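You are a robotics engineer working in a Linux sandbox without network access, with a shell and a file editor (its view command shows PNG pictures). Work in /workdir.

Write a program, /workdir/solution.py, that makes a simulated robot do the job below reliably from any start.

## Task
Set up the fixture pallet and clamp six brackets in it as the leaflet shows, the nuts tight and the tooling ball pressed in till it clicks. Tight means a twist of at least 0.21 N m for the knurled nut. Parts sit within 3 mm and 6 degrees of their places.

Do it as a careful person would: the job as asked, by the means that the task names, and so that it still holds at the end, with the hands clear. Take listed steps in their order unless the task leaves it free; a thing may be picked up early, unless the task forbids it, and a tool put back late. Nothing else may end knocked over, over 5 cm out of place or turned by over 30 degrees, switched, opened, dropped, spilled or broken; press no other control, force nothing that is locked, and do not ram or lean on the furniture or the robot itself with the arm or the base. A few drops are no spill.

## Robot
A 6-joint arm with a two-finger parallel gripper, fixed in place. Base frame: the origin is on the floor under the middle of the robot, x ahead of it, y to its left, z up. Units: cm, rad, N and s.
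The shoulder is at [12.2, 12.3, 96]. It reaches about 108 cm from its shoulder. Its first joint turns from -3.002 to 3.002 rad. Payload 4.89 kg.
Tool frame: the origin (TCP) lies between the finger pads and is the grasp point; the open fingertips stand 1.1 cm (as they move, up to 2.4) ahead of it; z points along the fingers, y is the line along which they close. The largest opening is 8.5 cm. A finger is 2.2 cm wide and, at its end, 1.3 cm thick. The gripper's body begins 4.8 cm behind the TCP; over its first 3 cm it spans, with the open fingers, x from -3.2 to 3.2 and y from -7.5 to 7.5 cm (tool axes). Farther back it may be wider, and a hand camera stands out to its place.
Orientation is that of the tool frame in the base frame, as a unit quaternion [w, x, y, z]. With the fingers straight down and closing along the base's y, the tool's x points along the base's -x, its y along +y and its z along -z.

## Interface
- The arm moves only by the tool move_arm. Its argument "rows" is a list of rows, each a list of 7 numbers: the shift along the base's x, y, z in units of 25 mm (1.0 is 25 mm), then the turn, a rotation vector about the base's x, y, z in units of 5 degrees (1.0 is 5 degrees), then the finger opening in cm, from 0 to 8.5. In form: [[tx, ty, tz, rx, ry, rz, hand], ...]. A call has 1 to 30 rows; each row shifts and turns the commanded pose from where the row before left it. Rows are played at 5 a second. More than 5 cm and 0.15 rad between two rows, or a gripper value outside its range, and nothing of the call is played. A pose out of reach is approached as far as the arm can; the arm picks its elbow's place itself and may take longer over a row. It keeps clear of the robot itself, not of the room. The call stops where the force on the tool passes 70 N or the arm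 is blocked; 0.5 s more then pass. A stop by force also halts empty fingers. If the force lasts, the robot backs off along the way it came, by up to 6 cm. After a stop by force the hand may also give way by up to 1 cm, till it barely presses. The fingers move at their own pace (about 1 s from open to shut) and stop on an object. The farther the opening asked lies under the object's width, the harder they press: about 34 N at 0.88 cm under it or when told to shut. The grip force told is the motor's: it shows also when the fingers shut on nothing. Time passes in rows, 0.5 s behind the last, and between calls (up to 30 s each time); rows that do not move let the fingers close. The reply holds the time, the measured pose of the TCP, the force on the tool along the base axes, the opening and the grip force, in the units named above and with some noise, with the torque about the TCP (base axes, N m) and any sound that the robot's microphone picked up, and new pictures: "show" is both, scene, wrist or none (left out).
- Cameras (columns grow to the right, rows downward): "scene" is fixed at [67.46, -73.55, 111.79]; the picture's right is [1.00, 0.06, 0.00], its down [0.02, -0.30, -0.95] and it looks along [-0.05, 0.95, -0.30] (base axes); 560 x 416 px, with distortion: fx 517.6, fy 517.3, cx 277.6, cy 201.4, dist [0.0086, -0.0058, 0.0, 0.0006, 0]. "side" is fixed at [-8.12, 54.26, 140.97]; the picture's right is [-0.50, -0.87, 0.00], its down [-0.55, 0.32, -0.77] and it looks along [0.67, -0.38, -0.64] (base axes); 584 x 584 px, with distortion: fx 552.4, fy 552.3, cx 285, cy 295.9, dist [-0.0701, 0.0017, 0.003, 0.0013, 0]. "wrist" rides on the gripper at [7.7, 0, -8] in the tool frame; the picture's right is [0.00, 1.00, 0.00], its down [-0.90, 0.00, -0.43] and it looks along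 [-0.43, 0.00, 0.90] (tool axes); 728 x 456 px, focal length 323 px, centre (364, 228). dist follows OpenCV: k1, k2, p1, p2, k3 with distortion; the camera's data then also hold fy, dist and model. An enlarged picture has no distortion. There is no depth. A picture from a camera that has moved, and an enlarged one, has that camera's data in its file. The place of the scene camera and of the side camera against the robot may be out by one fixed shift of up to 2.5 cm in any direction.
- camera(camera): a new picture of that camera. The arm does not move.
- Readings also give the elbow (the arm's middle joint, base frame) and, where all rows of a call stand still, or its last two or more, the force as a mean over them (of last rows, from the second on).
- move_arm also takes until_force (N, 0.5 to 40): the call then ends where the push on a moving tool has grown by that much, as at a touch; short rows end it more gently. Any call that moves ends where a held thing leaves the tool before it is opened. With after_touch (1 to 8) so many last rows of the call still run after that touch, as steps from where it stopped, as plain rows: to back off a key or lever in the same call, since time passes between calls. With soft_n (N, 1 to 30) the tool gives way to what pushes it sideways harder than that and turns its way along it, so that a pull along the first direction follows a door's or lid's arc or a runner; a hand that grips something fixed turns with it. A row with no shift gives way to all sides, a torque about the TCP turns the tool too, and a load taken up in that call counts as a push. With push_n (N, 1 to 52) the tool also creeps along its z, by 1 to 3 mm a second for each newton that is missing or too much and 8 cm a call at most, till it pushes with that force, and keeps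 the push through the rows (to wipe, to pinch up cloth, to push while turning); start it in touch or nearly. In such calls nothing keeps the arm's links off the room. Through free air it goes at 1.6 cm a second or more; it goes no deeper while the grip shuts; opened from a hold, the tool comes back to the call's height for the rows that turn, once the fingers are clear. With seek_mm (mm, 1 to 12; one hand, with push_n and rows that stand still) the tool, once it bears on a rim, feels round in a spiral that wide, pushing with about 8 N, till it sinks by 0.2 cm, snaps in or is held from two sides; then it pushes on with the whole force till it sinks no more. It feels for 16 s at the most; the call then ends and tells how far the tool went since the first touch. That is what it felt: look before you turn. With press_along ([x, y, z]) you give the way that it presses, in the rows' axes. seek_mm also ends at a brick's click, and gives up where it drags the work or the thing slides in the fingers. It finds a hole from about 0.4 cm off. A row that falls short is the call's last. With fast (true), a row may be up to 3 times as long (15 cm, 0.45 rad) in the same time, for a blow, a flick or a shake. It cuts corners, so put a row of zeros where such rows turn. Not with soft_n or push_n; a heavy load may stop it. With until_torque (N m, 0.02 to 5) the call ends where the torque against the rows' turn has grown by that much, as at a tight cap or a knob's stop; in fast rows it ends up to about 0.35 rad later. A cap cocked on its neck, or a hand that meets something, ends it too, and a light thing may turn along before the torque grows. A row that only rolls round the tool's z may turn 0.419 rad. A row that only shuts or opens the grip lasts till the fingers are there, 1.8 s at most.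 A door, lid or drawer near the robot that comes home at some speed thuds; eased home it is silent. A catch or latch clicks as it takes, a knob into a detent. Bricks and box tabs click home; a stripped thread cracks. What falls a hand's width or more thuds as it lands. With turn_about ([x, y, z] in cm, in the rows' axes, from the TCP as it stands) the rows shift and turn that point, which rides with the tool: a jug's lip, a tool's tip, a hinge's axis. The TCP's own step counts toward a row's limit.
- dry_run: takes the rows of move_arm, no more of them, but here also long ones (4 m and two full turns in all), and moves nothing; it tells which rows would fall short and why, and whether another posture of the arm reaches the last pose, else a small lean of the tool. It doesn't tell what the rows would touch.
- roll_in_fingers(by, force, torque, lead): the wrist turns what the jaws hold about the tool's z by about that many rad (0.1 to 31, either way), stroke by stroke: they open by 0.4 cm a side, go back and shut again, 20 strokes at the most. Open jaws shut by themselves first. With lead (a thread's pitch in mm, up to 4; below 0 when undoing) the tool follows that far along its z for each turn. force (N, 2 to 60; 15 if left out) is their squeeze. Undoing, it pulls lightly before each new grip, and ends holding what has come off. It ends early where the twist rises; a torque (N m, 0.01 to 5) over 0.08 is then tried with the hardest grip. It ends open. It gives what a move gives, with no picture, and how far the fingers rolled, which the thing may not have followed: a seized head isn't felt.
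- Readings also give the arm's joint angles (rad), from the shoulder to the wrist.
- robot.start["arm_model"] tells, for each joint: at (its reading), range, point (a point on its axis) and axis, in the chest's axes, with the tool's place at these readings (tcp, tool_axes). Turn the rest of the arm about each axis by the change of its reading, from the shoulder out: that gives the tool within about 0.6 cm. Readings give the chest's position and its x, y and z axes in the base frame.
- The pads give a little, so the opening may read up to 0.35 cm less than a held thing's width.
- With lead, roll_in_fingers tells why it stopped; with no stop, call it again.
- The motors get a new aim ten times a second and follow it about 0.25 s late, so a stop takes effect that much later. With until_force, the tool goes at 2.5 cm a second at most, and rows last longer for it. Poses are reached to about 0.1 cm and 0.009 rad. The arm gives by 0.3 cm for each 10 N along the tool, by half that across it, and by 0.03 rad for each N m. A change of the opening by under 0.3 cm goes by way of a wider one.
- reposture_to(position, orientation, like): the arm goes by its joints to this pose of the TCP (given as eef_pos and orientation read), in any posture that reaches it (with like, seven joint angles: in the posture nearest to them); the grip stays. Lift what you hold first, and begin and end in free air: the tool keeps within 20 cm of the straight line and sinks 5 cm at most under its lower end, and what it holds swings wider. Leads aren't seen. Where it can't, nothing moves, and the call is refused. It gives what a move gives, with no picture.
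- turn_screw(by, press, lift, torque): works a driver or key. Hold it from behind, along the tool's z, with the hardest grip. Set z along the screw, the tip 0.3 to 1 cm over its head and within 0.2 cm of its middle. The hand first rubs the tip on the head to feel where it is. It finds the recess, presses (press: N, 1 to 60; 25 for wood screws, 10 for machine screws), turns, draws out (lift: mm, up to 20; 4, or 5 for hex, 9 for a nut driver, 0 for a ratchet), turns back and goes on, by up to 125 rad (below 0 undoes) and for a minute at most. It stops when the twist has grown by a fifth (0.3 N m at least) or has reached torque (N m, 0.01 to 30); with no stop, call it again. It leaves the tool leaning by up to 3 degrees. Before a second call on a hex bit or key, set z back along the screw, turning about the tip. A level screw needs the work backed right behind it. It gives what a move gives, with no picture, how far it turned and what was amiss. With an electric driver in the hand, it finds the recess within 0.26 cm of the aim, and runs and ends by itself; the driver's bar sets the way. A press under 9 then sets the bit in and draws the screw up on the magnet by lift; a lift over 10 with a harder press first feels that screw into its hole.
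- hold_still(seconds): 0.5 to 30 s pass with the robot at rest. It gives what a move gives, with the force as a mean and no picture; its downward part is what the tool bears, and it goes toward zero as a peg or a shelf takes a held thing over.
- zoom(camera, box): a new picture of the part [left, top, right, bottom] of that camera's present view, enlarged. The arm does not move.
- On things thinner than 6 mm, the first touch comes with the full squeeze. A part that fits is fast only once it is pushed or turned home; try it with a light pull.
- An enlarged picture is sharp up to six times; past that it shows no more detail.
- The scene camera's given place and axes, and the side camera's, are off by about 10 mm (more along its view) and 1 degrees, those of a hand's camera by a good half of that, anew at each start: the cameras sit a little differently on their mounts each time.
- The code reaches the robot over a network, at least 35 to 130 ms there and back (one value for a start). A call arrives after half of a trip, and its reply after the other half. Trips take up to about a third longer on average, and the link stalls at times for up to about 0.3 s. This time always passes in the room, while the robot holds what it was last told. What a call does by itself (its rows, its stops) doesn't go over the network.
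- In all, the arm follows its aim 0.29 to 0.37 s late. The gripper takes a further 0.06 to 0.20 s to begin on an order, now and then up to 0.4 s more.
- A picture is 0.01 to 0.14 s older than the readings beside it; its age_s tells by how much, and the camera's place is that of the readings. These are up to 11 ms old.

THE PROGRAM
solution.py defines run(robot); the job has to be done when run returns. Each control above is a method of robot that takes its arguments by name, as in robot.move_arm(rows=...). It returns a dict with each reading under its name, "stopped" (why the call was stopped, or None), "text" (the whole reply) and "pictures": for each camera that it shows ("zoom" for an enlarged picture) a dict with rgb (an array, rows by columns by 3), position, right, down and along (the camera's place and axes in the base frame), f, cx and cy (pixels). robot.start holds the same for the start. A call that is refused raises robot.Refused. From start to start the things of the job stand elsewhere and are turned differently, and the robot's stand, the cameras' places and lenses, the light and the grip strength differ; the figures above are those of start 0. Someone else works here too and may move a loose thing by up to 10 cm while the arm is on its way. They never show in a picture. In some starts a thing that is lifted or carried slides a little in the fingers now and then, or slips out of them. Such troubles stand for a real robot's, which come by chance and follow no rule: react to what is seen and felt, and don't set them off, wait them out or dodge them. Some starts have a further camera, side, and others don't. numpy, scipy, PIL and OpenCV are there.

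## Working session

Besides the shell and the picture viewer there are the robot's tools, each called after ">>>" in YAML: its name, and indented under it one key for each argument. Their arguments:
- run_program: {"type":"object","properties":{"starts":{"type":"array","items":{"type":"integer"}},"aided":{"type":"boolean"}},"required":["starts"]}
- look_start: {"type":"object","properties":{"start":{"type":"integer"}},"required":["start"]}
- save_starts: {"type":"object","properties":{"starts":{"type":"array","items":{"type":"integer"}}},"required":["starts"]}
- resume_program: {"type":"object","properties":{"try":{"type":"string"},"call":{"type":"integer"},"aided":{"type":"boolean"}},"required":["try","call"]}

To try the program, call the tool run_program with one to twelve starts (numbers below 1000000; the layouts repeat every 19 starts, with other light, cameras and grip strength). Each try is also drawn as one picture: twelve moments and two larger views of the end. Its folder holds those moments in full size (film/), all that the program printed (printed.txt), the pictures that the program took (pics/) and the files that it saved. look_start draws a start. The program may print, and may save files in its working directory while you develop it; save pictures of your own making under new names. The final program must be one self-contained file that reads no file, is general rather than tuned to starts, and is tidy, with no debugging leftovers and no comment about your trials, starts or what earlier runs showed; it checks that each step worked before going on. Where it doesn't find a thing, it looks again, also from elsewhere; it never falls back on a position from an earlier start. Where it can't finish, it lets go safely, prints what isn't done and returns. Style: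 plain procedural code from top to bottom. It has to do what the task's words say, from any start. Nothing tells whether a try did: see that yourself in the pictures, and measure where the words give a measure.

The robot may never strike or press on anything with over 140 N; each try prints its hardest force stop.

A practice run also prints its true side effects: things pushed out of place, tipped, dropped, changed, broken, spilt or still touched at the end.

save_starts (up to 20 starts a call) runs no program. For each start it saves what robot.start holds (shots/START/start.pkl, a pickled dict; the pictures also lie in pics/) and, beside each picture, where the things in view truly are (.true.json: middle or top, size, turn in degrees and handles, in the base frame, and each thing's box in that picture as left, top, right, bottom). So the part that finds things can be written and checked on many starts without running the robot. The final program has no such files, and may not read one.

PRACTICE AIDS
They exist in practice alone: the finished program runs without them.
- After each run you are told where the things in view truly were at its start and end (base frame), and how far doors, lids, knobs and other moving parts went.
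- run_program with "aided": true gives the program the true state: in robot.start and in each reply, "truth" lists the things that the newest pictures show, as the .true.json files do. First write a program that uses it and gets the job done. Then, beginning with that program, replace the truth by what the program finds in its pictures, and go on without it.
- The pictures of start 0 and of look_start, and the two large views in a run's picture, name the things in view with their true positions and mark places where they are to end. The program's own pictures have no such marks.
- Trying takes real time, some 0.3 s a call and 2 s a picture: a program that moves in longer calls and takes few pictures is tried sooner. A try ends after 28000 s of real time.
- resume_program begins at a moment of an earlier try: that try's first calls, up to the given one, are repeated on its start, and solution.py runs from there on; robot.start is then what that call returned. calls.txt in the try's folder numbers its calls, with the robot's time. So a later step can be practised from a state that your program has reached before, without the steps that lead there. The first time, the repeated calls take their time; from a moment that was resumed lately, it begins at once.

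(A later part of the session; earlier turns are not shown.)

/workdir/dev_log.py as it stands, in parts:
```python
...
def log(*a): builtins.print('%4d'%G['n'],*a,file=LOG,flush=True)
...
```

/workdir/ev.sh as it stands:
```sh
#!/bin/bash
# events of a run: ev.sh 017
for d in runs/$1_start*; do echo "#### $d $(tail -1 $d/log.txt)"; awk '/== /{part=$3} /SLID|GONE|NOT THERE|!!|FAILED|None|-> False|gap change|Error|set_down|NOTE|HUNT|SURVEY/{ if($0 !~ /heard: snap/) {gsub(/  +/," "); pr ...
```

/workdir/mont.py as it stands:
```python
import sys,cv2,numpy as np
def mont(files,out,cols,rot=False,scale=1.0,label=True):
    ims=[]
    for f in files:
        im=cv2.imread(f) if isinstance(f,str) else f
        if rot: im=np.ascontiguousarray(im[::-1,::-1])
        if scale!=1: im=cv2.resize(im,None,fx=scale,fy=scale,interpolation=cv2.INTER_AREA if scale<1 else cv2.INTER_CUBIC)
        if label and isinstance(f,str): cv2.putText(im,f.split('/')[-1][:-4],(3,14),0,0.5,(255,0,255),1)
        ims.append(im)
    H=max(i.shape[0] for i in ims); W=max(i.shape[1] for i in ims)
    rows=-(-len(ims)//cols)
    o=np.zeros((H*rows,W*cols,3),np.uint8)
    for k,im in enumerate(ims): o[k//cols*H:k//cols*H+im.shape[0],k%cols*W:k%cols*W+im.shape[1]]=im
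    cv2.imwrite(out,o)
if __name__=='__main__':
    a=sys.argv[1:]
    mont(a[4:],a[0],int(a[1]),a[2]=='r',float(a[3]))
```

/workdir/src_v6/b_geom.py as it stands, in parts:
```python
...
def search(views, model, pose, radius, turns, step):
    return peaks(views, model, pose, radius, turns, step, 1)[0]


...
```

>>> run_program:
  starts: [98,99,100,101,102,103,104,105,106,107,108,109]

```text
start 98: the program ran to its end; ended at 1707 s after 834 calls; force stops 0; side effects: none; picture: runs/027_start98/film.png
truly, at the start (base frame, cm): twin nest middle [62.2, 47.7, 75.7], turned 138.0 degrees; pallet bracket middle [39.7, 55.7, 76.2], turned 127.0 degrees; pallet bracket middle [34.5, 64.2, 75.8], turned -98.0 degrees; strap clamp middle [70.6, 10.0, 74.6], turned 41.0 degrees; thick washer middle [79.5, 17.3, 76.0], turned -45.0 degrees; twin nest middle [73.2, 42.4, 75.7], turned -60.0 degrees; pallet bracket middle [63.3, 56.7, 75.8], turned 45.0 degrees; pallet bracket middle [55.1, 63.5, 75.8], turned -170.0 degrees; strap clamp middle [75.7, 5.6, 74.6], turned 37.0 degrees; thick washer middle [83.1, 13.8, 76.0], turned -45.0 degrees; twin nest middle [107.0, 32.0, 75.7], turned -94.0 degrees; pallet bracket middle [36.7, 46.5, 76.2], turned 31.0 degrees; pallet bracket middle [41.6, 31.6, 75.8], turned 34.0 degrees; strap clamp middle [79.5, 31.4, 74.6], turned 5.0 degrees; thick washer middle [86.6, 10.3, 76.0], turned -45.0 degrees; knurled nut middle [83.9, 23.3, 74.9], turned -26.0 degrees
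truly, at the end (base frame, cm): twin nest middle [51.4, 34.6, 77.9], turned 135.0 degrees; pallet bracket middle [56.6, 29.5, 78.8], turned -45.0 degrees; pallet bracket middle [63.3, 22.6, 78.8], turned -45.0 degrees; strap clamp middle [65.1, 21.0, 80.6], turned -45.0 degrees; thick washer middle [51.4, 34.6, 81.5], turned 14.0 degrees; twin nest middle [58.2, 27.8, 77.9], turned -45.0 degrees; pallet bracket middle [53.1, 32.9, 78.8], turned -46.0 degrees; pallet bracket middle [59.9, 26.1, 78.8], turned -45.0 degrees; strap clamp middle [58.2, 27.7, 80.6], turned -45.0 degrees; thick washer middle [65.0, 21.0, 81.5], turned 9.0 degrees; twin nest middle [65.0, 21.0, 77.9], turned -45.0 degrees; pallet bracket middle [49.6, 36.3, 78.8], turned -45.0 degrees; pallet bracket middle [66.7, 19.3, 78.8], turned -44.0 degrees; strap clamp middle [51.4, 34.5, 80.6], turned -45.0 degrees; thick washer middle [58.1, 27.8, 81.5], turned 21.0 degrees; knurled nut middle [51.4, 34.6, 82.7], turned -143.0 degrees
All parts are fitted, tight and checked.

start 99: the program ran to its end; ended at 1678 s after 734 calls; force stops 0; side effects: none; picture: runs/027_start99/film.png
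truly, at the start (base frame, cm): twin nest middle [64.3, 56.1, 75.7], turned 122.0 degrees; pallet bracket middle [35.4, 59.4, 76.2], turned -50.0 degrees; pallet bracket middle [31.3, 66.5, 75.8], turned 158.0 degrees; strap clamp middle [73.7, 14.4, 74.6], turned 11.0 degrees; thick washer middle [79.5, 24.4, 76.0], turned -45.0 degrees; twin nest middle [72.3, 46.7, 75.7], turned -58.0 degrees; pallet bracket middle [54.7, 72.1, 75.8], turned -166.0 degrees; pallet bracket middle [41.9, 80.4, 75.8], turned -6.0 degrees; strap clamp middle [78.8, 5.3, 74.6], turned -27.0 degrees; thick washer middle [83.1, 20.9, 76.0], turned -45.0 degrees; twin nest middle [82.7, 36.8, 75.7], turned 34.0 degrees; pallet bracket middle [36.2, 45.1, 75.8], turned 44.0 degrees; pallet bracket middle [25.6, 62.4, 75.8], turned 49.0 degrees; strap clamp middle [85.3, 10.4, 74.6], turned 2.0 degrees; thick washer middle [86.6, 17.3, 76.0], turned -45.0 degrees; knurled nut middle [62.6, 44.8, 74.9], turned -118.0 degrees
truly, at the end (base frame, cm): twin nest middle [65.0, 28.1, 77.9], turned 135.0 degrees; pallet bracket middle [59.9, 33.1, 78.8], turned -45.0 degrees; pallet bracket middle [56.5, 36.6, 78.8], turned -45.0 degrees; strap clamp middle [51.5, 41.6, 80.6], turned -45.0 degrees; thick washer middle [51.5, 41.6, 81.5], turned 11.0 degrees; twin nest middle [58.2, 34.9, 77.9], turned -45.0 degrees; pallet bracket middle [63.4, 29.8, 78.8], turned -45.0 degrees; pallet bracket middle [49.7, 43.4, 78.8], turned -45.0 degrees; strap clamp middle [58.1, 34.8, 80.6], turned -45.0 degrees; thick washer middle [58.2, 34.8, 81.5], turned 8.0 degrees; twin nest middle [51.4, 41.7, 77.9], turned 135.0 degrees; pallet bracket middle [66.7, 26.4, 78.8], turned -45.0 degrees; pallet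 bracket middle [53.1, 40.0, 78.8], turned -45.0 degrees; strap clamp middle [65.0, 28.1, 80.6], turned 135.0 degrees; thick washer middle [64.9, 28.1, 81.5], turned 12.0 degrees; knurled nut middle [51.4, 41.7, 82.7], turned 71.0 degrees
All parts are fitted, tight and checked.

start 100: the program ran to its end; ended at 1482 s after 649 calls; force stops 0; side effects: none; picture: runs/027_start100/film.png
truly, at the start (base frame, cm): twin nest middle [57.0, 59.4, 75.7], turned -145.0 degrees; pallet bracket middle [53.5, 71.3, 75.8], turned 144.0 degrees; pallet bracket middle [45.3, 55.0, 75.8], turned 134.0 degrees; strap clamp middle [58.0, 22.8, 74.6], turned -43.0 degrees; thick washer middle [76.0, 27.9, 76.0], turned -45.0 degrees; twin nest middle [67.3, 52.7, 75.7], turned -43.0 degrees; pallet bracket middle [35.1, 59.6, 76.2], turned -45.0 degrees; pallet bracket middle [25.4, 68.8, 75.8], turned 130.0 degrees; strap clamp middle [72.0, 17.9, 74.6], turned 66.0 degrees; thick washer middle [79.5, 24.4, 76.0], turned -45.0 degrees; twin nest middle [74.3, 41.8, 75.7], turned -57.0 degrees; pallet bracket middle [33.1, 75.1, 75.8], turned -40.0 degrees; pallet bracket middle [26.1, 57.9, 75.8], turned -138.0 degrees; strap clamp middle [75.1, 11.6, 74.6], turned 43.0 degrees; thick washer middle [83.1, 20.9, 76.0], turned -45.0 degrees; knurled nut middle [81.5, 36.1, 74.9], turned -27.0 degrees
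truly, at the end (base frame, cm): twin nest middle [54.6, 38.4, 77.9], turned 135.0 degrees; pallet bracket middle [59.7, 33.3, 78.8], turned -45.0 degrees; pallet bracket middle [52.9, 40.1, 78.8], turned -45.0 degrees; strap clamp middle [61.4, 31.6, 80.6], turned -45.0 degrees; thick washer middle [47.8, 45.2, 81.5], turned 9.0 degrees; twin nest middle [61.4, 31.6, 77.9], turned -45.0 degrees; pallet bracket middle [49.6, 43.5, 78.8], turned -45.0 degrees; pallet bracket middle [56.4, 36.7, 78.8], turned -45.0 degrees; strap clamp middle [47.8, 45.2, 80.6], turned -45.0 degrees; thick washer middle [61.4, 31.6, 81.5], turned -10.0 degrees; twin nest middle [47.8, 45.2, 77.9], turned -45.0 degrees; pallet bracket middle [46.1, 46.9, 78.8], turned -45.0 degrees; pallet bracket middle [63.1, 29.9, 78.8], turned -45.0 degrees; strap clamp middle [54.6, 38.5, 80.6], turned -45.0 degrees; thick washer middle [54.7, 38.4, 81.5], turned -98.0 degrees; knurled nut middle [47.9, 45.2, 82.7], turned -163.0 degrees
All parts are fitted, tight and checked.

start 101: the program ran to its end; ended at 2078 s after 884 calls; force stops 0; side effects: none; picture: runs/027_start101/film.png
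truly, at the start (base frame, cm): twin nest middle [51.5, 53.2, 75.7], turned -115.0 degrees; pallet bracket middle [23.6, 50.7, 75.8], turned 23.0 degrees; pallet bracket middle [35.1, 64.6, 76.2], turned 124.0 degrees; strap clamp middle [64.8, 16.1, 74.6], turned -171.0 degrees; thick washer middle [72.5, 24.4, 76.0], turned -45.0 degrees; twin nest middle [66.2, 47.4, 75.7], turned 52.0 degrees; pallet bracket middle [27.6, 57.3, 76.2], turned -88.0 degrees; pallet bracket middle [52.9, 66.1, 75.8], turned 91.0 degrees; strap clamp middle [80.0, 26.7, 74.6], turned -88.0 degrees; thick washer middle [76.0, 20.9, 76.0], turned -45.0 degrees; twin nest middle [76.8, 39.2, 75.7], turned 135.0 degrees; pallet bracket middle [35.4, 52.3, 76.2], turned -42.0 degrees; pallet bracket middle [41.4, 59.3, 76.2], turned -133.0 degrees; strap clamp middle [74.3, 9.7, 74.6], turned -136.0 degrees; thick washer middle [79.5, 17.3, 76.0], turned -45.0 degrees; knurled nut middle [87.3, 23.0, 74.9], turned 31.0 degrees
truly, at the end (base frame, cm): twin nest middle [51.1, 34.8, 77.9], turned -45.0 degrees; pallet bracket middle [56.2, 29.8, 78.8], turned -45.0 degrees; pallet bracket middle [46.0, 39.9, 78.8], turned -45.0 degrees; strap clamp middle [44.2, 41.6, 80.6], turned 135.0 degrees; thick washer middle [51.1, 34.8, 81.5], turned 8.0 degrees; twin nest middle [44.3, 41.6, 77.9], turned 135.0 degrees; pallet bracket middle [52.8, 33.2, 78.8], turned -45.0 degrees; pallet bracket middle [49.5, 36.6, 78.8], turned -45.0 degrees; strap clamp middle [58.0, 28.1, 80.6], turned 135.0 degrees; thick washer middle [57.9, 28.1, 81.5], turned 0.0 degrees; twin nest middle [57.9, 28.1, 77.9], turned 135.0 degrees; pallet bracket middle [42.6, 43.4, 78.8], turned -45.0 degrees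; pallet bracket middle [59.6, 26.4, 78.8], turned -45.0 degrees; strap clamp middle [51.1, 34.9, 80.6], turned 135.0 degrees; thick washer middle [44.3, 41.6, 81.5], turned 11.0 degrees; knurled nut middle [5.3, 17.3, 5.5], turned -178.0 degrees
Not done: 1 x nut not fitted, 1 x ball not fitted.

start 102: the program ran to its end; ended at 1287 s after 558 calls; force stops 0; side effects: none; picture: runs/027_start102/film.png
truly, at the start (base frame, cm): twin nest middle [53.0, 46.2, 75.7], turned -37.0 degrees; pallet bracket middle [28.0, 65.0, 75.8], turned 97.0 degrees; pallet bracket middle [32.8, 46.7, 76.2], turned 61.0 degrees; strap clamp middle [65.0, 11.9, 74.6], turned 33.0 degrees; thick washer middle [72.5, 17.3, 76.0], turned -45.0 degrees; twin nest middle [65.4, 39.4, 75.7], turned 154.0 degrees; pallet bracket middle [18.1, 53.4, 75.8], turned 121.0 degrees; pallet bracket middle [38.8, 69.1, 75.8], turned -142.0 degrees; strap clamp middle [69.5, 7.4, 74.6], turned 45.0 degrees; thick washer middle [76.0, 13.8, 76.0], turned -45.0 degrees; twin nest middle [78.2, 30.1, 75.7], turned 7.0 degrees; pallet bracket middle [46.0, 62.8, 75.8], turned -57.0 degrees; pallet bracket middle [52.0, 58.8, 75.8], turned -150.0 degrees; strap clamp middle [72.4, -0.3, 74.6], turned 151.0 degrees; thick washer middle [79.6, 10.2, 76.0], turned -43.0 degrees; knurled nut middle [92.7, 24.5, 74.9], turned 23.0 degrees
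truly, at the end (base frame, cm): twin nest middle [44.4, 34.6, 77.9], turned -45.0 degrees; pallet bracket middle [49.4, 29.6, 78.8], turned -45.0 degrees; pallet bracket middle [59.5, 19.3, 78.8], turned -45.0 degrees; strap clamp middle [57.9, 20.9, 80.6], turned -45.0 degrees; thick washer middle [51.1, 27.8, 81.5], turned 9.0 degrees; twin nest middle [57.9, 21.0, 77.9], turned 135.0 degrees; pallet bracket middle [52.8, 26.2, 78.8], turned -45.0 degrees; pallet bracket middle [56.2, 22.7, 78.8], turned -45.0 degrees; strap clamp middle [51.1, 27.9, 80.6], turned -45.0 degrees; thick washer middle [44.3, 34.6, 81.5], turned 4.0 degrees; twin nest middle [51.1, 27.8, 77.9], turned -45.0 degrees; pallet bracket middle [46.1, 32.9, 78.8], turned -45.0 degrees; pallet bracket middle [42.7, 36.2, 78.8], turned -45.0 degrees; strap clamp middle [44.3, 34.6, 80.6], turned 135.0 degrees; thick washer middle [57.9, 21.0, 81.5], turned 9.0 degrees; knurled nut middle [44.3, 34.6, 82.7], turned -105.0 degrees
All parts are fitted, tight and checked.

start 103: the program ran to its end; ended at 1439 s after 608 calls; force stops 0; side effects: none; picture: runs/027_start103/film.png
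truly, at the start (base frame, cm): twin nest middle [50.4, 55.6, 75.7], turned -133.0 degrees; pallet bracket middle [21.7, 62.2, 75.8], turned -107.0 degrees; pallet bracket middle [41.3, 63.7, 75.8], turned -27.0 degrees; strap clamp middle [77.3, 15.0, 74.6], turned 139.0 degrees; thick washer middle [68.9, 13.8, 76.0], turned -45.0 degrees; twin nest middle [64.1, 33.9, 75.7], turned 42.0 degrees; pallet bracket middle [39.2, 19.4, 75.8], turned -132.0 degrees; pallet bracket middle [26.3, 34.6, 75.8], turned 15.0 degrees; strap clamp middle [81.5, 1.8, 74.6], turned 99.0 degrees; thick washer middle [72.5, 10.3, 76.0], turned -45.0 degrees; twin nest middle [66.6, 21.8, 75.7], turned 130.0 degrees; pallet bracket middle [36.6, 55.7, 76.2], turned 29.0 degrees; pallet bracket middle [24.2, 46.1, 76.2], turned 136.0 degrees; strap clamp middle [68.2, -3.8, 74.6], turned -132.0 degrees; thick washer middle [76.0, 6.7, 76.0], turned -45.0 degrees; knurled nut middle [63.0, 1.9, 74.9], turned 175.0 degrees
truly, at the end (base frame, cm): twin nest middle [47.6, 24.2, 77.9], turned 135.0 degrees; pallet bracket middle [39.1, 32.7, 78.8], turned -44.0 degrees; pallet bracket middle [52.7, 19.1, 78.8], turned -45.0 degrees; strap clamp middle [47.6, 24.3, 80.6], turned 135.0 degrees; thick washer middle [47.5, 24.3, 81.5], turned 10.0 degrees; twin nest middle [40.8, 31.0, 77.9], turned 135.0 degrees; pallet bracket middle [56.1, 15.7, 78.8], turned -45.0 degrees; pallet bracket middle [42.5, 29.4, 78.8], turned -45.0 degrees; strap clamp middle [54.3, 17.5, 80.6], turned 135.0 degrees; thick washer middle [40.8, 31.1, 81.5], turned 10.0 degrees; twin nest middle [54.4, 17.4, 77.9], turned 135.0 degrees; pallet bracket middle [45.9, 25.9, 78.8], turned -45.0 degrees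; pallet bracket middle [49.3, 22.5, 78.8], turned -45.0 degrees; strap clamp middle [40.8, 31.1, 80.6], turned 135.0 degrees; thick washer middle [54.4, 17.5, 81.5], turned 8.0 degrees; knurled nut middle [40.8, 31.0, 82.7], turned 70.0 degrees
All parts are fitted, tight and checked.

start 104: the program ran to its end; ended at 1272 s after 544 calls; force stops 0; side effects: none; picture: runs/027_start104/film.png
truly, at the start (base frame, cm): twin nest middle [59.0, 61.6, 75.7], turned 117.0 degrees; pallet bracket middle [37.5, 51.4, 76.2], turned 149.0 degrees; pallet bracket middle [28.4, 57.5, 75.8], turned 35.0 degrees; strap clamp middle [71.3, 10.0, 74.6], turned 45.0 degrees; thick washer middle [79.5, 17.3, 76.0], turned -45.0 degrees; twin nest middle [65.5, 43.8, 75.7], turned -146.0 degrees; pallet bracket middle [53.0, 70.7, 75.8], turned 150.0 degrees; pallet bracket middle [69.7, 53.2, 75.8], turned 51.0 degrees; strap clamp middle [75.9, 6.6, 74.6], turned 43.0 degrees; thick washer middle [83.0, 13.8, 76.0], turned -46.0 degrees; twin nest middle [75.3, 32.1, 75.7], turned -111.0 degrees; pallet bracket middle [45.3, 28.9, 75.8], turned -114.0 degrees; pallet bracket middle [46.9, 52.5, 76.2], turned -132.0 degrees; strap clamp middle [89.8, 32.2, 74.6], turned -102.0 degrees; thick washer middle [86.6, 10.3, 76.0], turned -45.0 degrees; knurled nut middle [97.0, 29.4, 74.9], turned -156.0 degrees
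truly, at the end (base frame, cm): twin nest middle [65.0, 21.0, 77.9], turned 135.0 degrees; pallet bracket middle [63.3, 22.7, 78.8], turned -45.0 degrees; pallet bracket middle [49.7, 36.3, 78.8], turned -45.0 degrees; strap clamp middle [65.0, 21.0, 80.6], turned -45.0 degrees; thick washer middle [51.4, 34.6, 81.5], turned 10.0 degrees; twin nest middle [58.2, 27.8, 77.9], turned 135.0 degrees; pallet bracket middle [59.9, 26.2, 78.8], turned -45.0 degrees; pallet bracket middle [53.1, 33.0, 78.8], turned -45.0 degrees; strap clamp middle [58.2, 27.7, 80.6], turned -45.0 degrees; thick washer middle [58.1, 27.7, 81.5], turned 13.0 degrees; twin nest middle [51.4, 34.6, 77.9], turned -45.0 degrees; pallet bracket middle [56.5, 29.5, 78.8], turned -45.0 degrees; pallet bracket middle [66.7, 19.2, 78.8], turned -45.0 degrees; strap clamp middle [51.5, 34.6, 80.6], turned 135.0 degrees; thick washer middle [65.0, 21.0, 81.5], turned 10.0 degrees; knurled nut middle [65.0, 21.0, 82.7], turned 69.0 degrees
All parts are fitted, tight and checked.

start 105: the program ran to its end; ended at 1562 s after 627 calls; force stops 0; side effects: none; picture: runs/027_start105/film.png
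truly, at the start (base frame, cm): twin nest middle [61.8, 40.7, 75.7], turned -41.0 degrees; pallet bracket middle [39.1, 47.3, 76.2], turned 69.0 degrees; pallet bracket middle [24.5, 47.0, 75.8], turned 148.0 degrees; strap clamp middle [47.8, 19.2, 74.6], turned 111.0 degrees; thick washer middle [79.5, 10.3, 76.0], turned -45.0 degrees; twin nest middle [67.9, 31.3, 75.7], turned 30.0 degrees; pallet bracket middle [27.9, 39.8, 75.8], turned -142.0 degrees; pallet bracket middle [57.7, 54.7, 75.8], turned 119.0 degrees; strap clamp middle [71.1, -4.3, 74.6], turned -46.0 degrees; thick washer middle [83.1, 6.7, 76.0], turned -45.0 degrees; twin nest middle [77.1, 24.1, 75.7], turned 20.0 degrees; pallet bracket middle [37.3, 29.0, 75.8], turned 33.0 degrees; pallet bracket middle [46.9, 48.0, 76.2], turned 41.0 degrees; strap clamp middle [88.0, -5.4, 74.6], turned -66.0 degrees; thick washer middle [86.6, 3.2, 76.0], turned -45.0 degrees; knurled nut middle [77.0, -0.7, 74.9], turned 24.0 degrees
truly, at the end (base frame, cm): twin nest middle [65.0, 13.9, 77.9], turned -45.0 degrees; pallet bracket middle [63.3, 15.6, 78.8], turned -45.0 degrees; pallet bracket middle [56.5, 22.4, 78.8], turned -45.0 degrees; strap clamp middle [58.3, 20.7, 80.6], turned 135.0 degrees; thick washer middle [51.4, 27.5, 81.5], turned 8.0 degrees; twin nest middle [51.4, 27.5, 77.9], turned -45.0 degrees; pallet bracket middle [53.1, 25.8, 78.8], turned -45.0 degrees; pallet bracket middle [59.9, 19.0, 78.8], turned -45.0 degrees; strap clamp middle [51.5, 27.5, 80.6], turned -45.0 degrees; thick washer middle [58.2, 20.7, 81.5], turned 6.0 degrees; twin nest middle [58.2, 20.7, 77.9], turned -45.0 degrees; pallet bracket middle [49.7, 29.2, 78.8], turned -45.0 degrees; pallet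 bracket middle [66.7, 12.2, 78.8], turned -45.0 degrees; strap clamp middle [65.0, 14.0, 80.6], turned 135.0 degrees; thick washer middle [65.0, 13.9, 81.5], turned 11.0 degrees; knurled nut middle [51.4, 27.5, 82.7], turned -84.0 degrees
All parts are fitted, tight and checked.

start 106: the program ran to its end; ended at 1636 s after 700 calls; force stops 0; side effects: none; picture: runs/027_start106/film.png
truly, at the start (base frame, cm): twin nest middle [58.8, 44.9, 75.7], turned -27.0 degrees; pallet bracket middle [21.3, 39.0, 75.8], turned 13.0 degrees; pallet bracket middle [34.9, 52.8, 76.2], turned -43.0 degrees; strap clamp middle [68.4, 25.9, 74.6], turned 45.0 degrees; thick washer middle [72.5, 10.3, 76.0], turned -45.0 degrees; twin nest middle [64.3, 34.3, 75.7], turned -45.0 degrees; pallet bracket middle [47.9, 60.2, 75.8], turned -163.0 degrees; pallet bracket middle [36.2, 66.0, 75.8], turned 72.0 degrees; strap clamp middle [70.6, -1.0, 74.6], turned 35.0 degrees; thick washer middle [76.0, 6.7, 76.0], turned -45.0 degrees; twin nest middle [81.1, 26.2, 75.7], turned -167.0 degrees; pallet bracket middle [26.7, 58.6, 75.8], turned 44.0 degrees; pallet bracket middle [37.3, 48.9, 76.2], turned -50.0 degrees; strap clamp middle [56.5, 3.1, 74.6], turned -39.0 degrees; thick washer middle [79.5, 3.2, 76.0], turned -45.0 degrees; knurled nut middle [94.3, 16.6, 74.9], turned -46.0 degrees
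truly, at the end (base frame, cm): twin nest middle [57.9, 13.9, 77.9], turned -45.0 degrees; pallet bracket middle [49.5, 22.5, 78.8], turned -46.0 degrees; pallet bracket middle [52.8, 19.1, 78.8], turned -45.0 degrees; strap clamp middle [44.4, 27.5, 80.6], turned -45.0 degrees; thick washer middle [44.3, 27.5, 81.5], turned 8.0 degrees; twin nest middle [44.3, 27.5, 77.9], turned -45.0 degrees; pallet bracket middle [59.6, 12.1, 78.8], turned -45.0 degrees; pallet bracket middle [42.7, 29.2, 78.8], turned -45.0 degrees; strap clamp middle [51.2, 20.7, 80.6], turned -45.0 degrees; thick washer middle [51.1, 20.7, 81.5], turned 8.0 degrees; twin nest middle [51.1, 20.7, 77.9], turned 135.0 degrees; pallet bracket middle [46.0, 25.8, 78.8], turned -45.0 degrees; pallet bracket middle [56.2, 15.6, 78.8], turned -45.0 degrees; strap clamp middle [58.0, 13.9, 80.6], turned -45.0 degrees; thick washer middle [57.9, 13.9, 81.5], turned 10.0 degrees; knurled nut middle [51.1, 20.7, 82.7], turned 4.0 degrees
All parts are fitted, tight and checked.

start 107: the program ran to its end; ended at 1512 s after 617 calls; force stops 0; side effects: none; picture: runs/027_start107/film.png
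truly, at the start (base frame, cm): twin nest middle [47.8, 48.1, 75.7], turned -42.0 degrees; pallet bracket middle [50.2, 63.4, 75.8], turned 20.0 degrees; pallet bracket middle [21.9, 50.2, 76.2], turned 5.0 degrees; strap clamp middle [54.8, 9.2, 74.6], turned -47.0 degrees; thick washer middle [65.4, 17.3, 76.0], turned -45.0 degrees; twin nest middle [55.2, 38.3, 75.7], turned 80.0 degrees; pallet bracket middle [16.3, 60.2, 75.8], turned -17.0 degrees; pallet bracket middle [23.2, 65.8, 75.8], turned -44.0 degrees; strap clamp middle [62.9, 6.4, 74.6], turned -124.0 degrees; thick washer middle [68.9, 13.8, 76.0], turned -45.0 degrees; twin nest middle [66.0, 32.0, 75.7], turned 140.0 degrees; pallet bracket middle [53.8, 54.8, 75.8], turned 32.0 degrees; pallet bracket middle [30.7, 69.6, 75.8], turned 47.0 degrees; strap clamp middle [77.7, 6.0, 74.6], turned -164.0 degrees; thick washer middle [72.5, 10.3, 76.0], turned -45.0 degrees; knurled nut middle [60.2, 47.3, 74.9], turned 79.0 degrees
truly, at the end (base frame, cm): twin nest middle [50.8, 21.0, 77.9], turned -45.0 degrees; pallet bracket middle [42.4, 29.5, 78.8], turned -45.0 degrees; pallet bracket middle [35.6, 36.3, 78.8], turned -45.0 degrees; strap clamp middle [37.3, 34.6, 80.6], turned -45.0 degrees; thick washer middle [50.8, 21.0, 81.5], turned 0.0 degrees; twin nest middle [44.1, 27.8, 77.9], turned 135.0 degrees; pallet bracket middle [49.2, 22.7, 78.8], turned -45.0 degrees; pallet bracket middle [39.0, 32.8, 78.8], turned -45.0 degrees; strap clamp middle [44.1, 27.8, 80.6], turned 135.0 degrees; thick washer middle [44.1, 27.8, 81.5], turned 4.0 degrees; twin nest middle [37.3, 34.6, 77.9], turned 135.0 degrees; pallet bracket middle [45.7, 26.2, 78.8], turned -45.0 degrees; pallet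 bracket middle [52.6, 19.3, 78.8], turned -45.0 degrees; strap clamp middle [50.9, 21.0, 80.6], turned 135.0 degrees; thick washer middle [37.3, 34.6, 81.5], turned 11.0 degrees; knurled nut middle [44.1, 27.8, 82.7], turned -74.0 degrees
All parts are fitted, tight and checked.

start 108: the program ran to its end; ended at 1325 s after 540 calls; force stops 0; side effects: none; picture: runs/027_start108/film.png
truly, at the start (base frame, cm): twin nest middle [70.1, 42.4, 75.7], turned 124.0 degrees; pallet bracket middle [36.5, 31.2, 75.8], turned 24.0 degrees; pallet bracket middle [48.1, 45.8, 76.2], turned 116.0 degrees; strap clamp middle [96.3, 7.3, 74.6], turned 97.0 degrees; thick washer middle [83.1, 6.7, 76.0], turned -45.0 degrees; twin nest middle [62.6, 34.0, 75.7], turned -138.0 degrees; pallet bracket middle [44.0, 36.4, 76.2], turned -123.0 degrees; pallet bracket middle [38.3, 55.4, 75.8], turned 158.0 degrees; strap clamp middle [80.7, -5.0, 74.6], turned 31.0 degrees; thick washer middle [86.6, 3.2, 76.0], turned -45.0 degrees; twin nest middle [84.0, 24.2, 75.7], turned -108.0 degrees; pallet bracket middle [70.4, 24.1, 75.8], turned -168.0 degrees; pallet bracket middle [53.4, 56.2, 75.8], turned 21.0 degrees; strap clamp middle [85.1, -9.6, 74.6], turned 43.0 degrees; thick washer middle [90.2, -0.2, 76.0], turned -36.0 degrees; knurled nut middle [75.9, 34.8, 74.9], turned 31.0 degrees
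truly, at the end (base frame, cm): twin nest middle [61.7, 17.2, 77.9], turned 135.0 degrees; pallet bracket middle [70.2, 8.7, 78.8], turned -46.0 degrees; pallet bracket middle [60.1, 18.9, 78.8], turned -45.0 degrees; strap clamp middle [55.0, 24.0, 80.6], turned 135.0 degrees; thick washer middle [68.5, 10.4, 81.5], turned 9.0 degrees; twin nest middle [68.5, 10.4, 77.9], turned 135.0 degrees; pallet bracket middle [63.5, 15.5, 78.8], turned -45.0 degrees; pallet bracket middle [53.3, 25.7, 78.8], turned -45.0 degrees; strap clamp middle [61.7, 17.2, 80.6], turned -45.0 degrees; thick washer middle [54.9, 24.0, 81.5], turned 10.0 degrees; twin nest middle [55.0, 24.0, 77.9], turned -45.0 degrees; pallet bracket middle [56.6, 22.3, 78.8], turned -45.0 degrees; pallet bracket middle [66.9, 12.2, 78.8], turned -45.0 degrees; strap clamp middle [68.6, 10.4, 80.6], turned -45.0 degrees; thick washer middle [61.7, 17.1, 81.5], turned 23.0 degrees; knurled nut middle [61.7, 17.2, 82.7], turned -95.0 degrees
All parts are fitted, tight and checked.

start 109: the program ran to its end; ended at 1326 s after 537 calls; force stops 0; side effects: none; picture: runs/027_start109/film.png
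truly, at the start (base frame, cm): twin nest middle [50.4, 35.3, 75.7], turned -37.0 degrees; pallet bracket middle [30.8, 24.3, 75.8], turned 176.0 degrees; pallet bracket middle [23.3, 55.1, 75.8], turned -54.0 degrees; strap clamp middle [61.2, 1.7, 74.6], turned -58.0 degrees; thick washer middle [68.9, 6.7, 76.0], turned -45.0 degrees; twin nest middle [64.9, 30.3, 75.7], turned 29.0 degrees; pallet bracket middle [14.4, 43.9, 75.8], turned -3.0 degrees; pallet bracket middle [55.3, 45.0, 75.8], turned 98.0 degrees; strap clamp middle [67.2, -6.8, 74.6], turned 28.0 degrees; thick washer middle [72.5, 3.3, 76.0], turned -44.0 degrees; twin nest middle [74.3, 18.1, 75.7], turned 153.0 degrees; pallet bracket middle [23.3, 31.5, 75.8], turned -132.0 degrees; pallet bracket middle [44.9, 51.0, 75.8], turned -126.0 degrees; strap clamp middle [81.4, 4.4, 74.6], turned 146.0 degrees; thick washer middle [77.5, -1.7, 75.1], turned -50.0 degrees; knurled nut middle [53.2, 1.1, 74.9], turned -39.0 degrees
truly, at the end (base frame, cm): twin nest middle [40.8, 24.0, 77.9], turned -45.0 degrees; pallet bracket middle [45.9, 18.9, 78.8], turned -45.0 degrees; pallet bracket middle [42.5, 22.3, 78.8], turned -45.0 degrees; strap clamp middle [40.8, 23.9, 80.6], turned -45.0 degrees; thick washer middle [40.8, 23.9, 81.5], turned 9.0 degrees; twin nest middle [54.4, 10.4, 77.9], turned -45.0 degrees; pallet bracket middle [39.0, 25.7, 78.8], turned -45.0 degrees; pallet bracket middle [49.3, 15.5, 78.8], turned -45.0 degrees; strap clamp middle [47.5, 17.2, 80.6], turned -45.0 degrees; thick washer middle [47.6, 17.1, 81.5], turned 8.0 degrees; twin nest middle [47.6, 17.2, 77.9], turned 135.0 degrees; pallet bracket middle [56.1, 8.7, 78.8], turned -45.0 degrees; pallet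 bracket middle [52.8, 12.1, 78.8], turned -45.0 degrees; strap clamp middle [54.4, 10.4, 80.6], turned 135.0 degrees; thick washer middle [54.3, 10.4, 81.5], turned 11.0 degrees; knurled nut middle [47.6, 17.2, 82.7], turned 148.0 degrees
All parts are fitted, tight and checked.
```

```bash
cd /workdir; grep -n -A60 -m1 "== nut" runs/027_start101/log.txt | cut -c1-170 | sed 's/  */ /g' | head -75
```

```text
121: 413 == nut [34.1 17.2 -2.2 y45] to [-9.6 0.0 5.6 y90] sim 655 real 928
122- 416 look nut [34.1 17.1 -2.2 y45] 0.72 moved [-0.07 -0.07 0. -0. ] 
123- 427 held 0.69 [-0.03 0.05 0.08 -0.21 0.42 -0.08] 
124- 431 lower 8 True from [-0.01 0.05] to [ 0.02 0.02 0.59 0.15 -0.11 -0.1 ] [1.6, 2.4, -2.7]
125- 432 ROLL ['eef_pos: [44.12, 41.47, 84.92]', 'wrist_force: [0.5, -0.6, 0.4]', 'heard: thud', 'fingers rolled: 2.793', 'strokes: 2', 'stopped: the grip shut on no
126- 432 tighten -> False gap 0.0
127- 435 seat nut None 0.00 NOTE
128- 445 HUNT nut r 12 0.00 [-1.8 -9.1 -2.2 y45] 27s
129- 445 == nut [32.8 22.7 -2.2 y45] to [-9.6 0.0 5.6 y90] sim 724 real 1035
130- 448 look nut [32.8 22.6 -2.2 y45] 0.64 moved [-0.06 -0.07 0. -0. ] 
131- 458 held 0.68 [ 0.05 0.02 0.06 -0.17 0.46 -0.07] 
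132- 462 lower 8 True from [-0.02 0.02] to [-0.04 -0.05 0.64 -0.06 -0.33 -0.02] [2.6, -2.0, 0.2]
133- 463 ROLL ['eef_pos: [44.35, 41.66, 84.58]', 'wrist_force: [0.6, 0.0, -0.5]', 'fingers rolled: 18.5', 'strokes: 7']
134- 464 ROLL ['eef_pos: [44.34, 41.63, 84.47]', 'wrist_force: [-0.3, -0.5, 0.8]', 'fingers rolled: 14.748', 'strokes: 7', 'stopped: the twist at the wrist rose to t
135- 467 seat nut [ 0.03 0.08 0.07 0. 0. -0. ] 0.61 
136- 467 == nut [29.6 28.8 -2.2 y45] to [-0.0 0.0 5.6 y90] sim 912 real 1309
137- 470 look nut [29.6 28.8 -2.2 y45] 0.73 moved [-0.04 -0.06 0. -0. ] 
138- 470 grasp cost 2.18 fit 0 w 3.0 open 4.5 lean 10 posture [3.84 0.12]
139- 476 set_down at [24.8 29.2 -2.2 y52] lean 10 0s
140- 480 held 0.76 [-0.05 0.01 0.05 -0.09 0.51 -0.08] 
141- 484 == nut [24.8 29.2 -2.2 y52] to [-0.0 0.0 5.6 y90] sim 941 real 1347
142- 488 look nut [24.7 29.2 -2.2 y52] 0.72 moved [-0.09 0.02 0. -0. ] 
143- 497 held 0.68 [-0.09 -0.01 0.13 0.33 0.19 -0.07] 
144- 500 lower 8 True from [0.02 0.01] to [ 0.05 0.06 0.59 0.11 -0.15 -0.01] [-0.7, -0.6, -1.0]
145- 501 ROLL ['eef_pos: [51.09, 34.82, 84.71]', 'wrist_force: [0.7, -0.1, 0.4]', 'fingers rolled: 18.675', 'strokes: 7']
146- 502 ROLL ['eef_pos: [51.12, 34.85, 84.48]', 'wrist_force: [0.5, 0.2, 0.7]', 'fingers rolled: 14.748', 'strokes: 7', 'stopped: the twist at the wrist rose to the
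147- 505 seat nut [ 0.01 0.03 -0.04 0. 0. -0. ] 0.62 
148- 523 SURVEY 1s
149- 523 nut 0.35@[-59.5 1.9 -2.2 y45]
150- 526 look nut NOT THERE [-59.5 1.9 -2.2 y45] 0.30 
151- 526 lacking ['nut'] NOTE
152- 536 HUNT nut r 12 0.36 [-60.8 0.6 0.0 y-165 t121] 26s
153- 545 HUNT nut r 2 0.46 [-58.8 -0.0 -0.9 y-0 t86] 9s
154- 555 HUNT nut r 12 0.01 [-13.9 3.5 -0.8 y46 t89] 16s
155- 565 HUNT nut r 12 0.00 [-0.4 0.2 2.8 y134 t88] 20s
156- 583 SURVEY 1s
157- 583 nut 
158- 583 lacking ['nut'] NOTE
159- 592 HUNT nut r 12 0.00 [24.7 41.3 -2.2 y45] 11s
160- 601 HUNT nut r 12 0.43 [-60.3 -0.0 -0.6 y-177 t98] 14s
161- 610 HUNT nut r 2 0.49 [-58.8 0.5 -0.8 y1 t84] 5s
162- 620 HUNT nut r 12 0.00 [19.9 28.1 -2.2 y45] 11s
163- 637 SURVEY 1s
164- 637 nut 
165- 637 lacking ['nut'] NOTE
166- 646 HUNT nut r 12 0.00 [-30.5 40.4 -1.9 y45 t4] 12s
167- 655 HUNT nut r 12 0.00 [-60.2 17.8 -2.1 y45 t5] 11s
168- 664 HUNT nut r 12 0.00 [-27.0 32.0 -2.1 y45 t4] 14s
169- 681 SURVEY 1s
170- 681 nut 
171- 681 lacking ['nut'] NOTE
172- 690 HUNT nut r 12 0.00 [27.9 -2.3 -2.2 y45] 17s
173- 700 HUNT nut r 12 0.01 [-9.8 0.2 -1.2 y-179 t91] 16s
174- 710 HUNT nut r 12 0.00 [-0.5 0.2 2.9 y133 t90] 16s
175- 728 SURVEY 1s
176- 728 nut 0.37@[-59.5 1.9 -2.2 y45]
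177- 731 look nut NOT THERE [-59.5 1.9 -2.2 y45] 0.26 
178- 731 lacking ['nut'] NOTE
179- 741 HUNT nut r 12 0.40 [-61.1 -0.0 -1.2 y1 t90] 18s
180- 751 HUNT nut r 2 0.45 [-61.0 1.6 -0.8 y-2 t86] 6s
181- 761 HUNT nut r 12 0.39 [-60.5 0.1 -0.0 y-179 t95] 19s
```

```bash
cd /workdir; ./ev.sh 027 100 | grep -v "set_down\|SURVEY [0-9]*s <>" | grep "####\|gap change\|NOT THERE\|!!\|GONE\|NOTE" | grep -v "lacking"
```

```text
#### runs/027_start100  649 END real 1822 {'holder': 1}
 337 !! move_arm stopped in row 5: the held thing left the tool; the commanded pose is [] [61.47, 31 <strap>
 337 gap change 2.84 0.02 at [9.6 0.0 11.0 y-180 t180] <strap>
 484 gap change 2.27 0.01 at [27.5 7.7 4.4 y-146 t180] <washer>
#### runs/027_start101  884 END real 3053 {'nut': 1, 'holder': 1, 'ball': 1}
 435 seat nut None 0.00 NOTE <nut>
 526 look nut NOT THERE [-59.5 1.9 -2.2 y45] 0.30  <nut>
 731 look nut NOT THERE [-59.5 1.9 -2.2 y45] 0.26  <nut>
 845 look nut NOT THERE [-59.7 1.8 -2.2 y45] 0.23  <nut>
#### runs/027_start102  558 END real 1631 {'holder': 1}
#### runs/027_start103  608 END real 1831 {'holder': 1}
 528 !! move_arm stopped in row 10: the held thing left the tool; the commanded pose is [] [57.58, 2 <ball>
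 528 gap change 1.57 0.0 at [6.7 7.4 8.8 y-93 t180] <ball>
#### runs/027_start104  544 END real 1573 {'holder': 1}
#### runs/027_start105  627 END real 1870 {'holder': 1}
 168 !! move_arm stopped in row 23: the held thing left the tool; the commanded pose is [] [63.38, 1 <bracket>
 168 gap change 5.8 0.0 at [7.2 0.2 11.9 y-180 t180] <bracket>
 286 !! move_arm stopped in row 10: the held thing left the tool; the commanded pose is [] [62.6, 38 <bracket>
 286 gap change 5.81 0.01 at [-9.7 15.9 8.7 y-180 t180] <bracket>
#### runs/027_start106  700 END real 1925 {'holder': 1}
 488 !! move_arm stopped in row 15: the held thing left the tool; the commanded pose is [] [58.78, 3 <nut>
 488 gap change 2.95 0.0 at [-5.1 15.9 6.5 y-96 t179] <nut>
 520 !! move_arm stopped in row 8: the held thing left the tool; the commanded pose is [] [82.17, 12 <nut>
 520 gap change 2.92 0.0 at [27.9 16.1 6.4 y-133 t180] <nut>
#### runs/027_start107  617 END real 1805 {'holder': 1}
 109 !! move_arm stopped in row 14: the held thing left the tool; the commanded pose is [] [44.53, 2 <nest>
 109 gap change 1.64 0.0 at [-0.1 0.7 12.2 y-68 t180] <nest>
 197 !! move_arm stopped in row 19: the held thing left the tool; the commanded pose is [] [59.41, 3 <bracket>
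 197 gap change 5.76 0.02 at [6.0 15.7 7.8 y-179 t180] <bracket>
#### runs/027_start108  540 END real 1657 {'holder': 1}
#### runs/027_start109  537 END real 1579 {'holder': 1}
#### runs/027_start98  834 END real 2124 {'holder': 1}
 93 look ball NOT THERE [-51.5 14.5 -2.2 y44] 0.13  <>
 96 look ball NOT THERE [-48.8 -2.3 -2.1 y44] 0.34  <>
 384 seat bracket [-0.26 -0.03 0.5 0. 0. 0.17] 0.81 NOTE <bracket>
 417 look bracket NOT THERE [11.8 -0.2 1.3 y0] 0.39  <bracket>
 512 gap change 2.82 1.11 at [28.0 -3.5 3.3 y-98 t180] <strap>
#### runs/027_start99  734 END real 2014 {'holder': 1}
 81 !! move_arm stopped in row 13: the held thing left the tool; the commanded pose is [] [66.63, 49 <nest>
 81 gap change 1.66 0.0 at [-4.1 16.0 7.8 y-44 t180] <nest>
 382 gap change 2.79 1.25 at [25.4 -3.4 3.3 y-124 t180] <strap>
 468 held 0.47 [-0.05 0.05 0.15 -0. -0.26 -0.17] NOTE poor <strap>
```

```bash
cd /workdir; grep -h "ROLL" runs/0*/log.txt | grep -o "stopped: [a-z ]*" | sort | uniq -c; grep -H "shut on no" runs/0*/log.txt | cut -c1-330; sed -n 427,435p runs/027_start101/calls.txt; ls runs/027_start101 | grep -E "^[zd]04[1-6]"; python3 - <<'E'
import glob,cv2
from mont import mont
d='runs/027_start101/'
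fs=[glob.glob(d+p)[0] for p in ('z0416*','?0427*.jpg','?0435*.jpg','?0458*.jpg')]
mont([cv2.resize(cv2.imread(f),(436,274)) for f in fs],'m.png',4)
E
```

```text
      1 stopped: it turns too hard
      1 stopped: the grip shut on nothing
    155 stopped: the twist at the wrist rose to the torque asked for
runs/027_start101/log.txt: 432      ROLL ['eef_pos: [44.12, 41.47, 84.92]', 'wrist_force: [0.5, -0.6, 0.4]', 'heard: thud', 'fingers rolled: 2.793', 'strokes: 2', 'stopped: the grip shut on nothing']
427 678.5 s zoom
428 680.5 s move_arm
429 681.7 s move_arm
430 682.8 s move_arm
431 684.0 s move_arm
432 705.6 s roll_in_fingers
433 707.5 s move_arm
434 709.1 s move_arm
435 709.3 s zoom
d0435_nut_seat.jpg
d0435_nut_seat.pkl
d0448_nut_look.jpg
d0448_nut_look.pkl
z0410_washer_seat.jpg
z0413_washer_seat.jpg
z0416_nut_look.jpg
z0427_nut_held.jpg
z0458_nut_held.jpg
z0467_nut_seat.jpg
```

View /workdir/m.png

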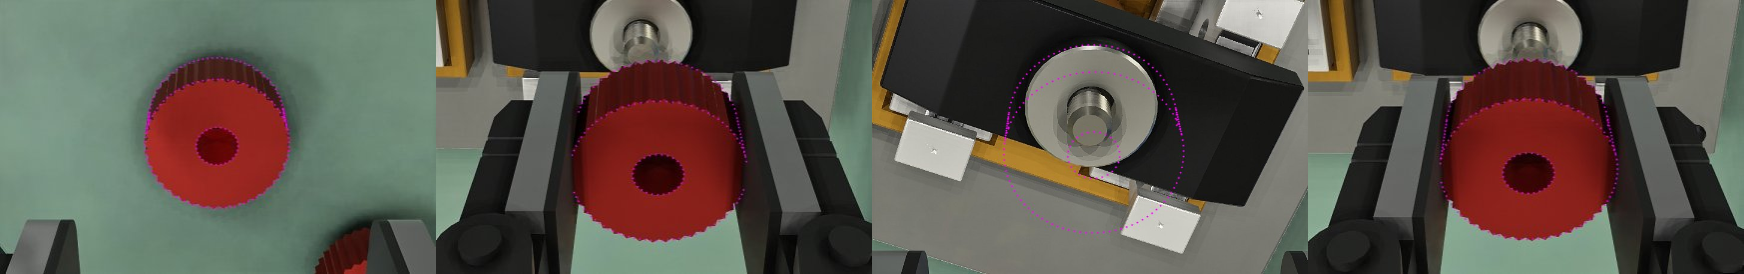

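```bash
cd /workdir; cat > t39.py <<'E'
import re,glob,numpy as np
R=[]
for f in sorted(glob.glob('runs/02[0-7]*/log.txt')):
    L=open(f).read().split('\n')
    for i,l in enumerate(L):
        if 'ROLL' in l and 'lower' in L[i-1] and 'fingers rolled' in l:
            a=[float(x) for x in re.findall(r'-?\d+\.\d*',L[i-1].split('from')[1])]
            tot=0;j=i
            while 'ROLL' in L[j]: tot+=float(re.search(r'rolled: ([\d.]+)',L[j])[1]); j+=1
            p=[np.array(eval(re.search(r'eef_pos: (\[.*?\])',L[k])[1])) for k in (i,j-1)]
            R.append(a+[tot,np.hypot(*(p[0]-p[1])[:2])])
R=np.array(R); np.set_printoptions(precision=2,suppress=True,linewidth=150); print(R.shape)
print('fx fy | x y z rx ry rz | Fx Fy Fz total dxy')
for q in (0,2,10,50,90,98,100): print(q,np.percentile(R,q,axis=0))
print(R[np.argsort(R[:,-2])[[0,1,2,-5,-4,-3,-2,-1]]])
E
python3 t39.py; cat dev_fast.py | head -30
```

```text
(153, 13)
fx fy | x y z rx ry rz | Fx Fy Fz total dxy
0 [-0.07 -0.06 -0.09 -0.06  0.47 -0.41 -0.53 -0.37 -2.8  -3.1  -2.7   2.79  0.  ]
2 [-0.06 -0.06 -0.06 -0.04  0.53 -0.33 -0.33 -0.32 -1.4  -1.98 -1.   33.25  0.01]
10 [-0.05 -0.05 -0.03 -0.02  0.54 -0.2  -0.18 -0.23 -0.8  -0.6  -0.3  33.42  0.01]
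50 [ 0.    0.    0.01  0.01  0.58  0.    0.    0.    0.1   0.1   0.4  33.63  0.04]
90 [ 0.04  0.04  0.05  0.05  0.64  0.2   0.22  0.26  0.9   0.98  1.1  34.21  0.08]
98 [ 0.06  0.05  0.06  0.07  0.65  0.34  0.33  0.38  1.59  2.4   1.6  37.82  0.12]
100 [ 0.07  0.06  0.07  0.12  0.7   0.39  0.4   0.4   3.1   4.4   1.8  63.88  0.2 ]
[[-0.01  0.05  0.02  0.02  0.59  0.15 -0.11 -0.1   1.6   2.4  -2.7   2.79  0.  ]
 [ 0.02 -0.03 -0.03 -0.04  0.64  0.05 -0.26  0.21 -0.2  -1.6  -0.1  33.23  0.03]
 [-0.05 -0.02 -0.02 -0.06  0.65 -0.02  0.07  0.29  0.3   0.2   0.9  33.25  0.01]
 [-0.01 -0.01  0.03  0.01  0.54  0.   -0.03  0.04 -1.4   2.6   1.   34.56  0.12]
 [-0.02 -0.06 -0.06 -0.02  0.7  -0.25 -0.1  -0.33 -1.7  -2.1  -0.8  37.96  0.07]
 [ 0.06 -0.04  0.03  0.05  0.6   0.32 -0.18  0.08 -0.2   1.2  -0.4  45.34  0.05]
 [-0.04  0.05 -0.03  0.04  0.6  -0.13  0.04  0.2   0.2   0.5   1.5  62.97  0.02]
 [-0.01  0.04 -0.02 -0.01  0.68 -0.03 -0.16 -0.01 -0.2  -0.4   0.3  63.88  0.1 ]]
def fasten(cell,place,target,_old=fasten):
    if cell['grasp']['kind']=='ball': return _old(cell,place,target)
    let_go(cell,4.2); cell['placed'].append(('nut',target))
```

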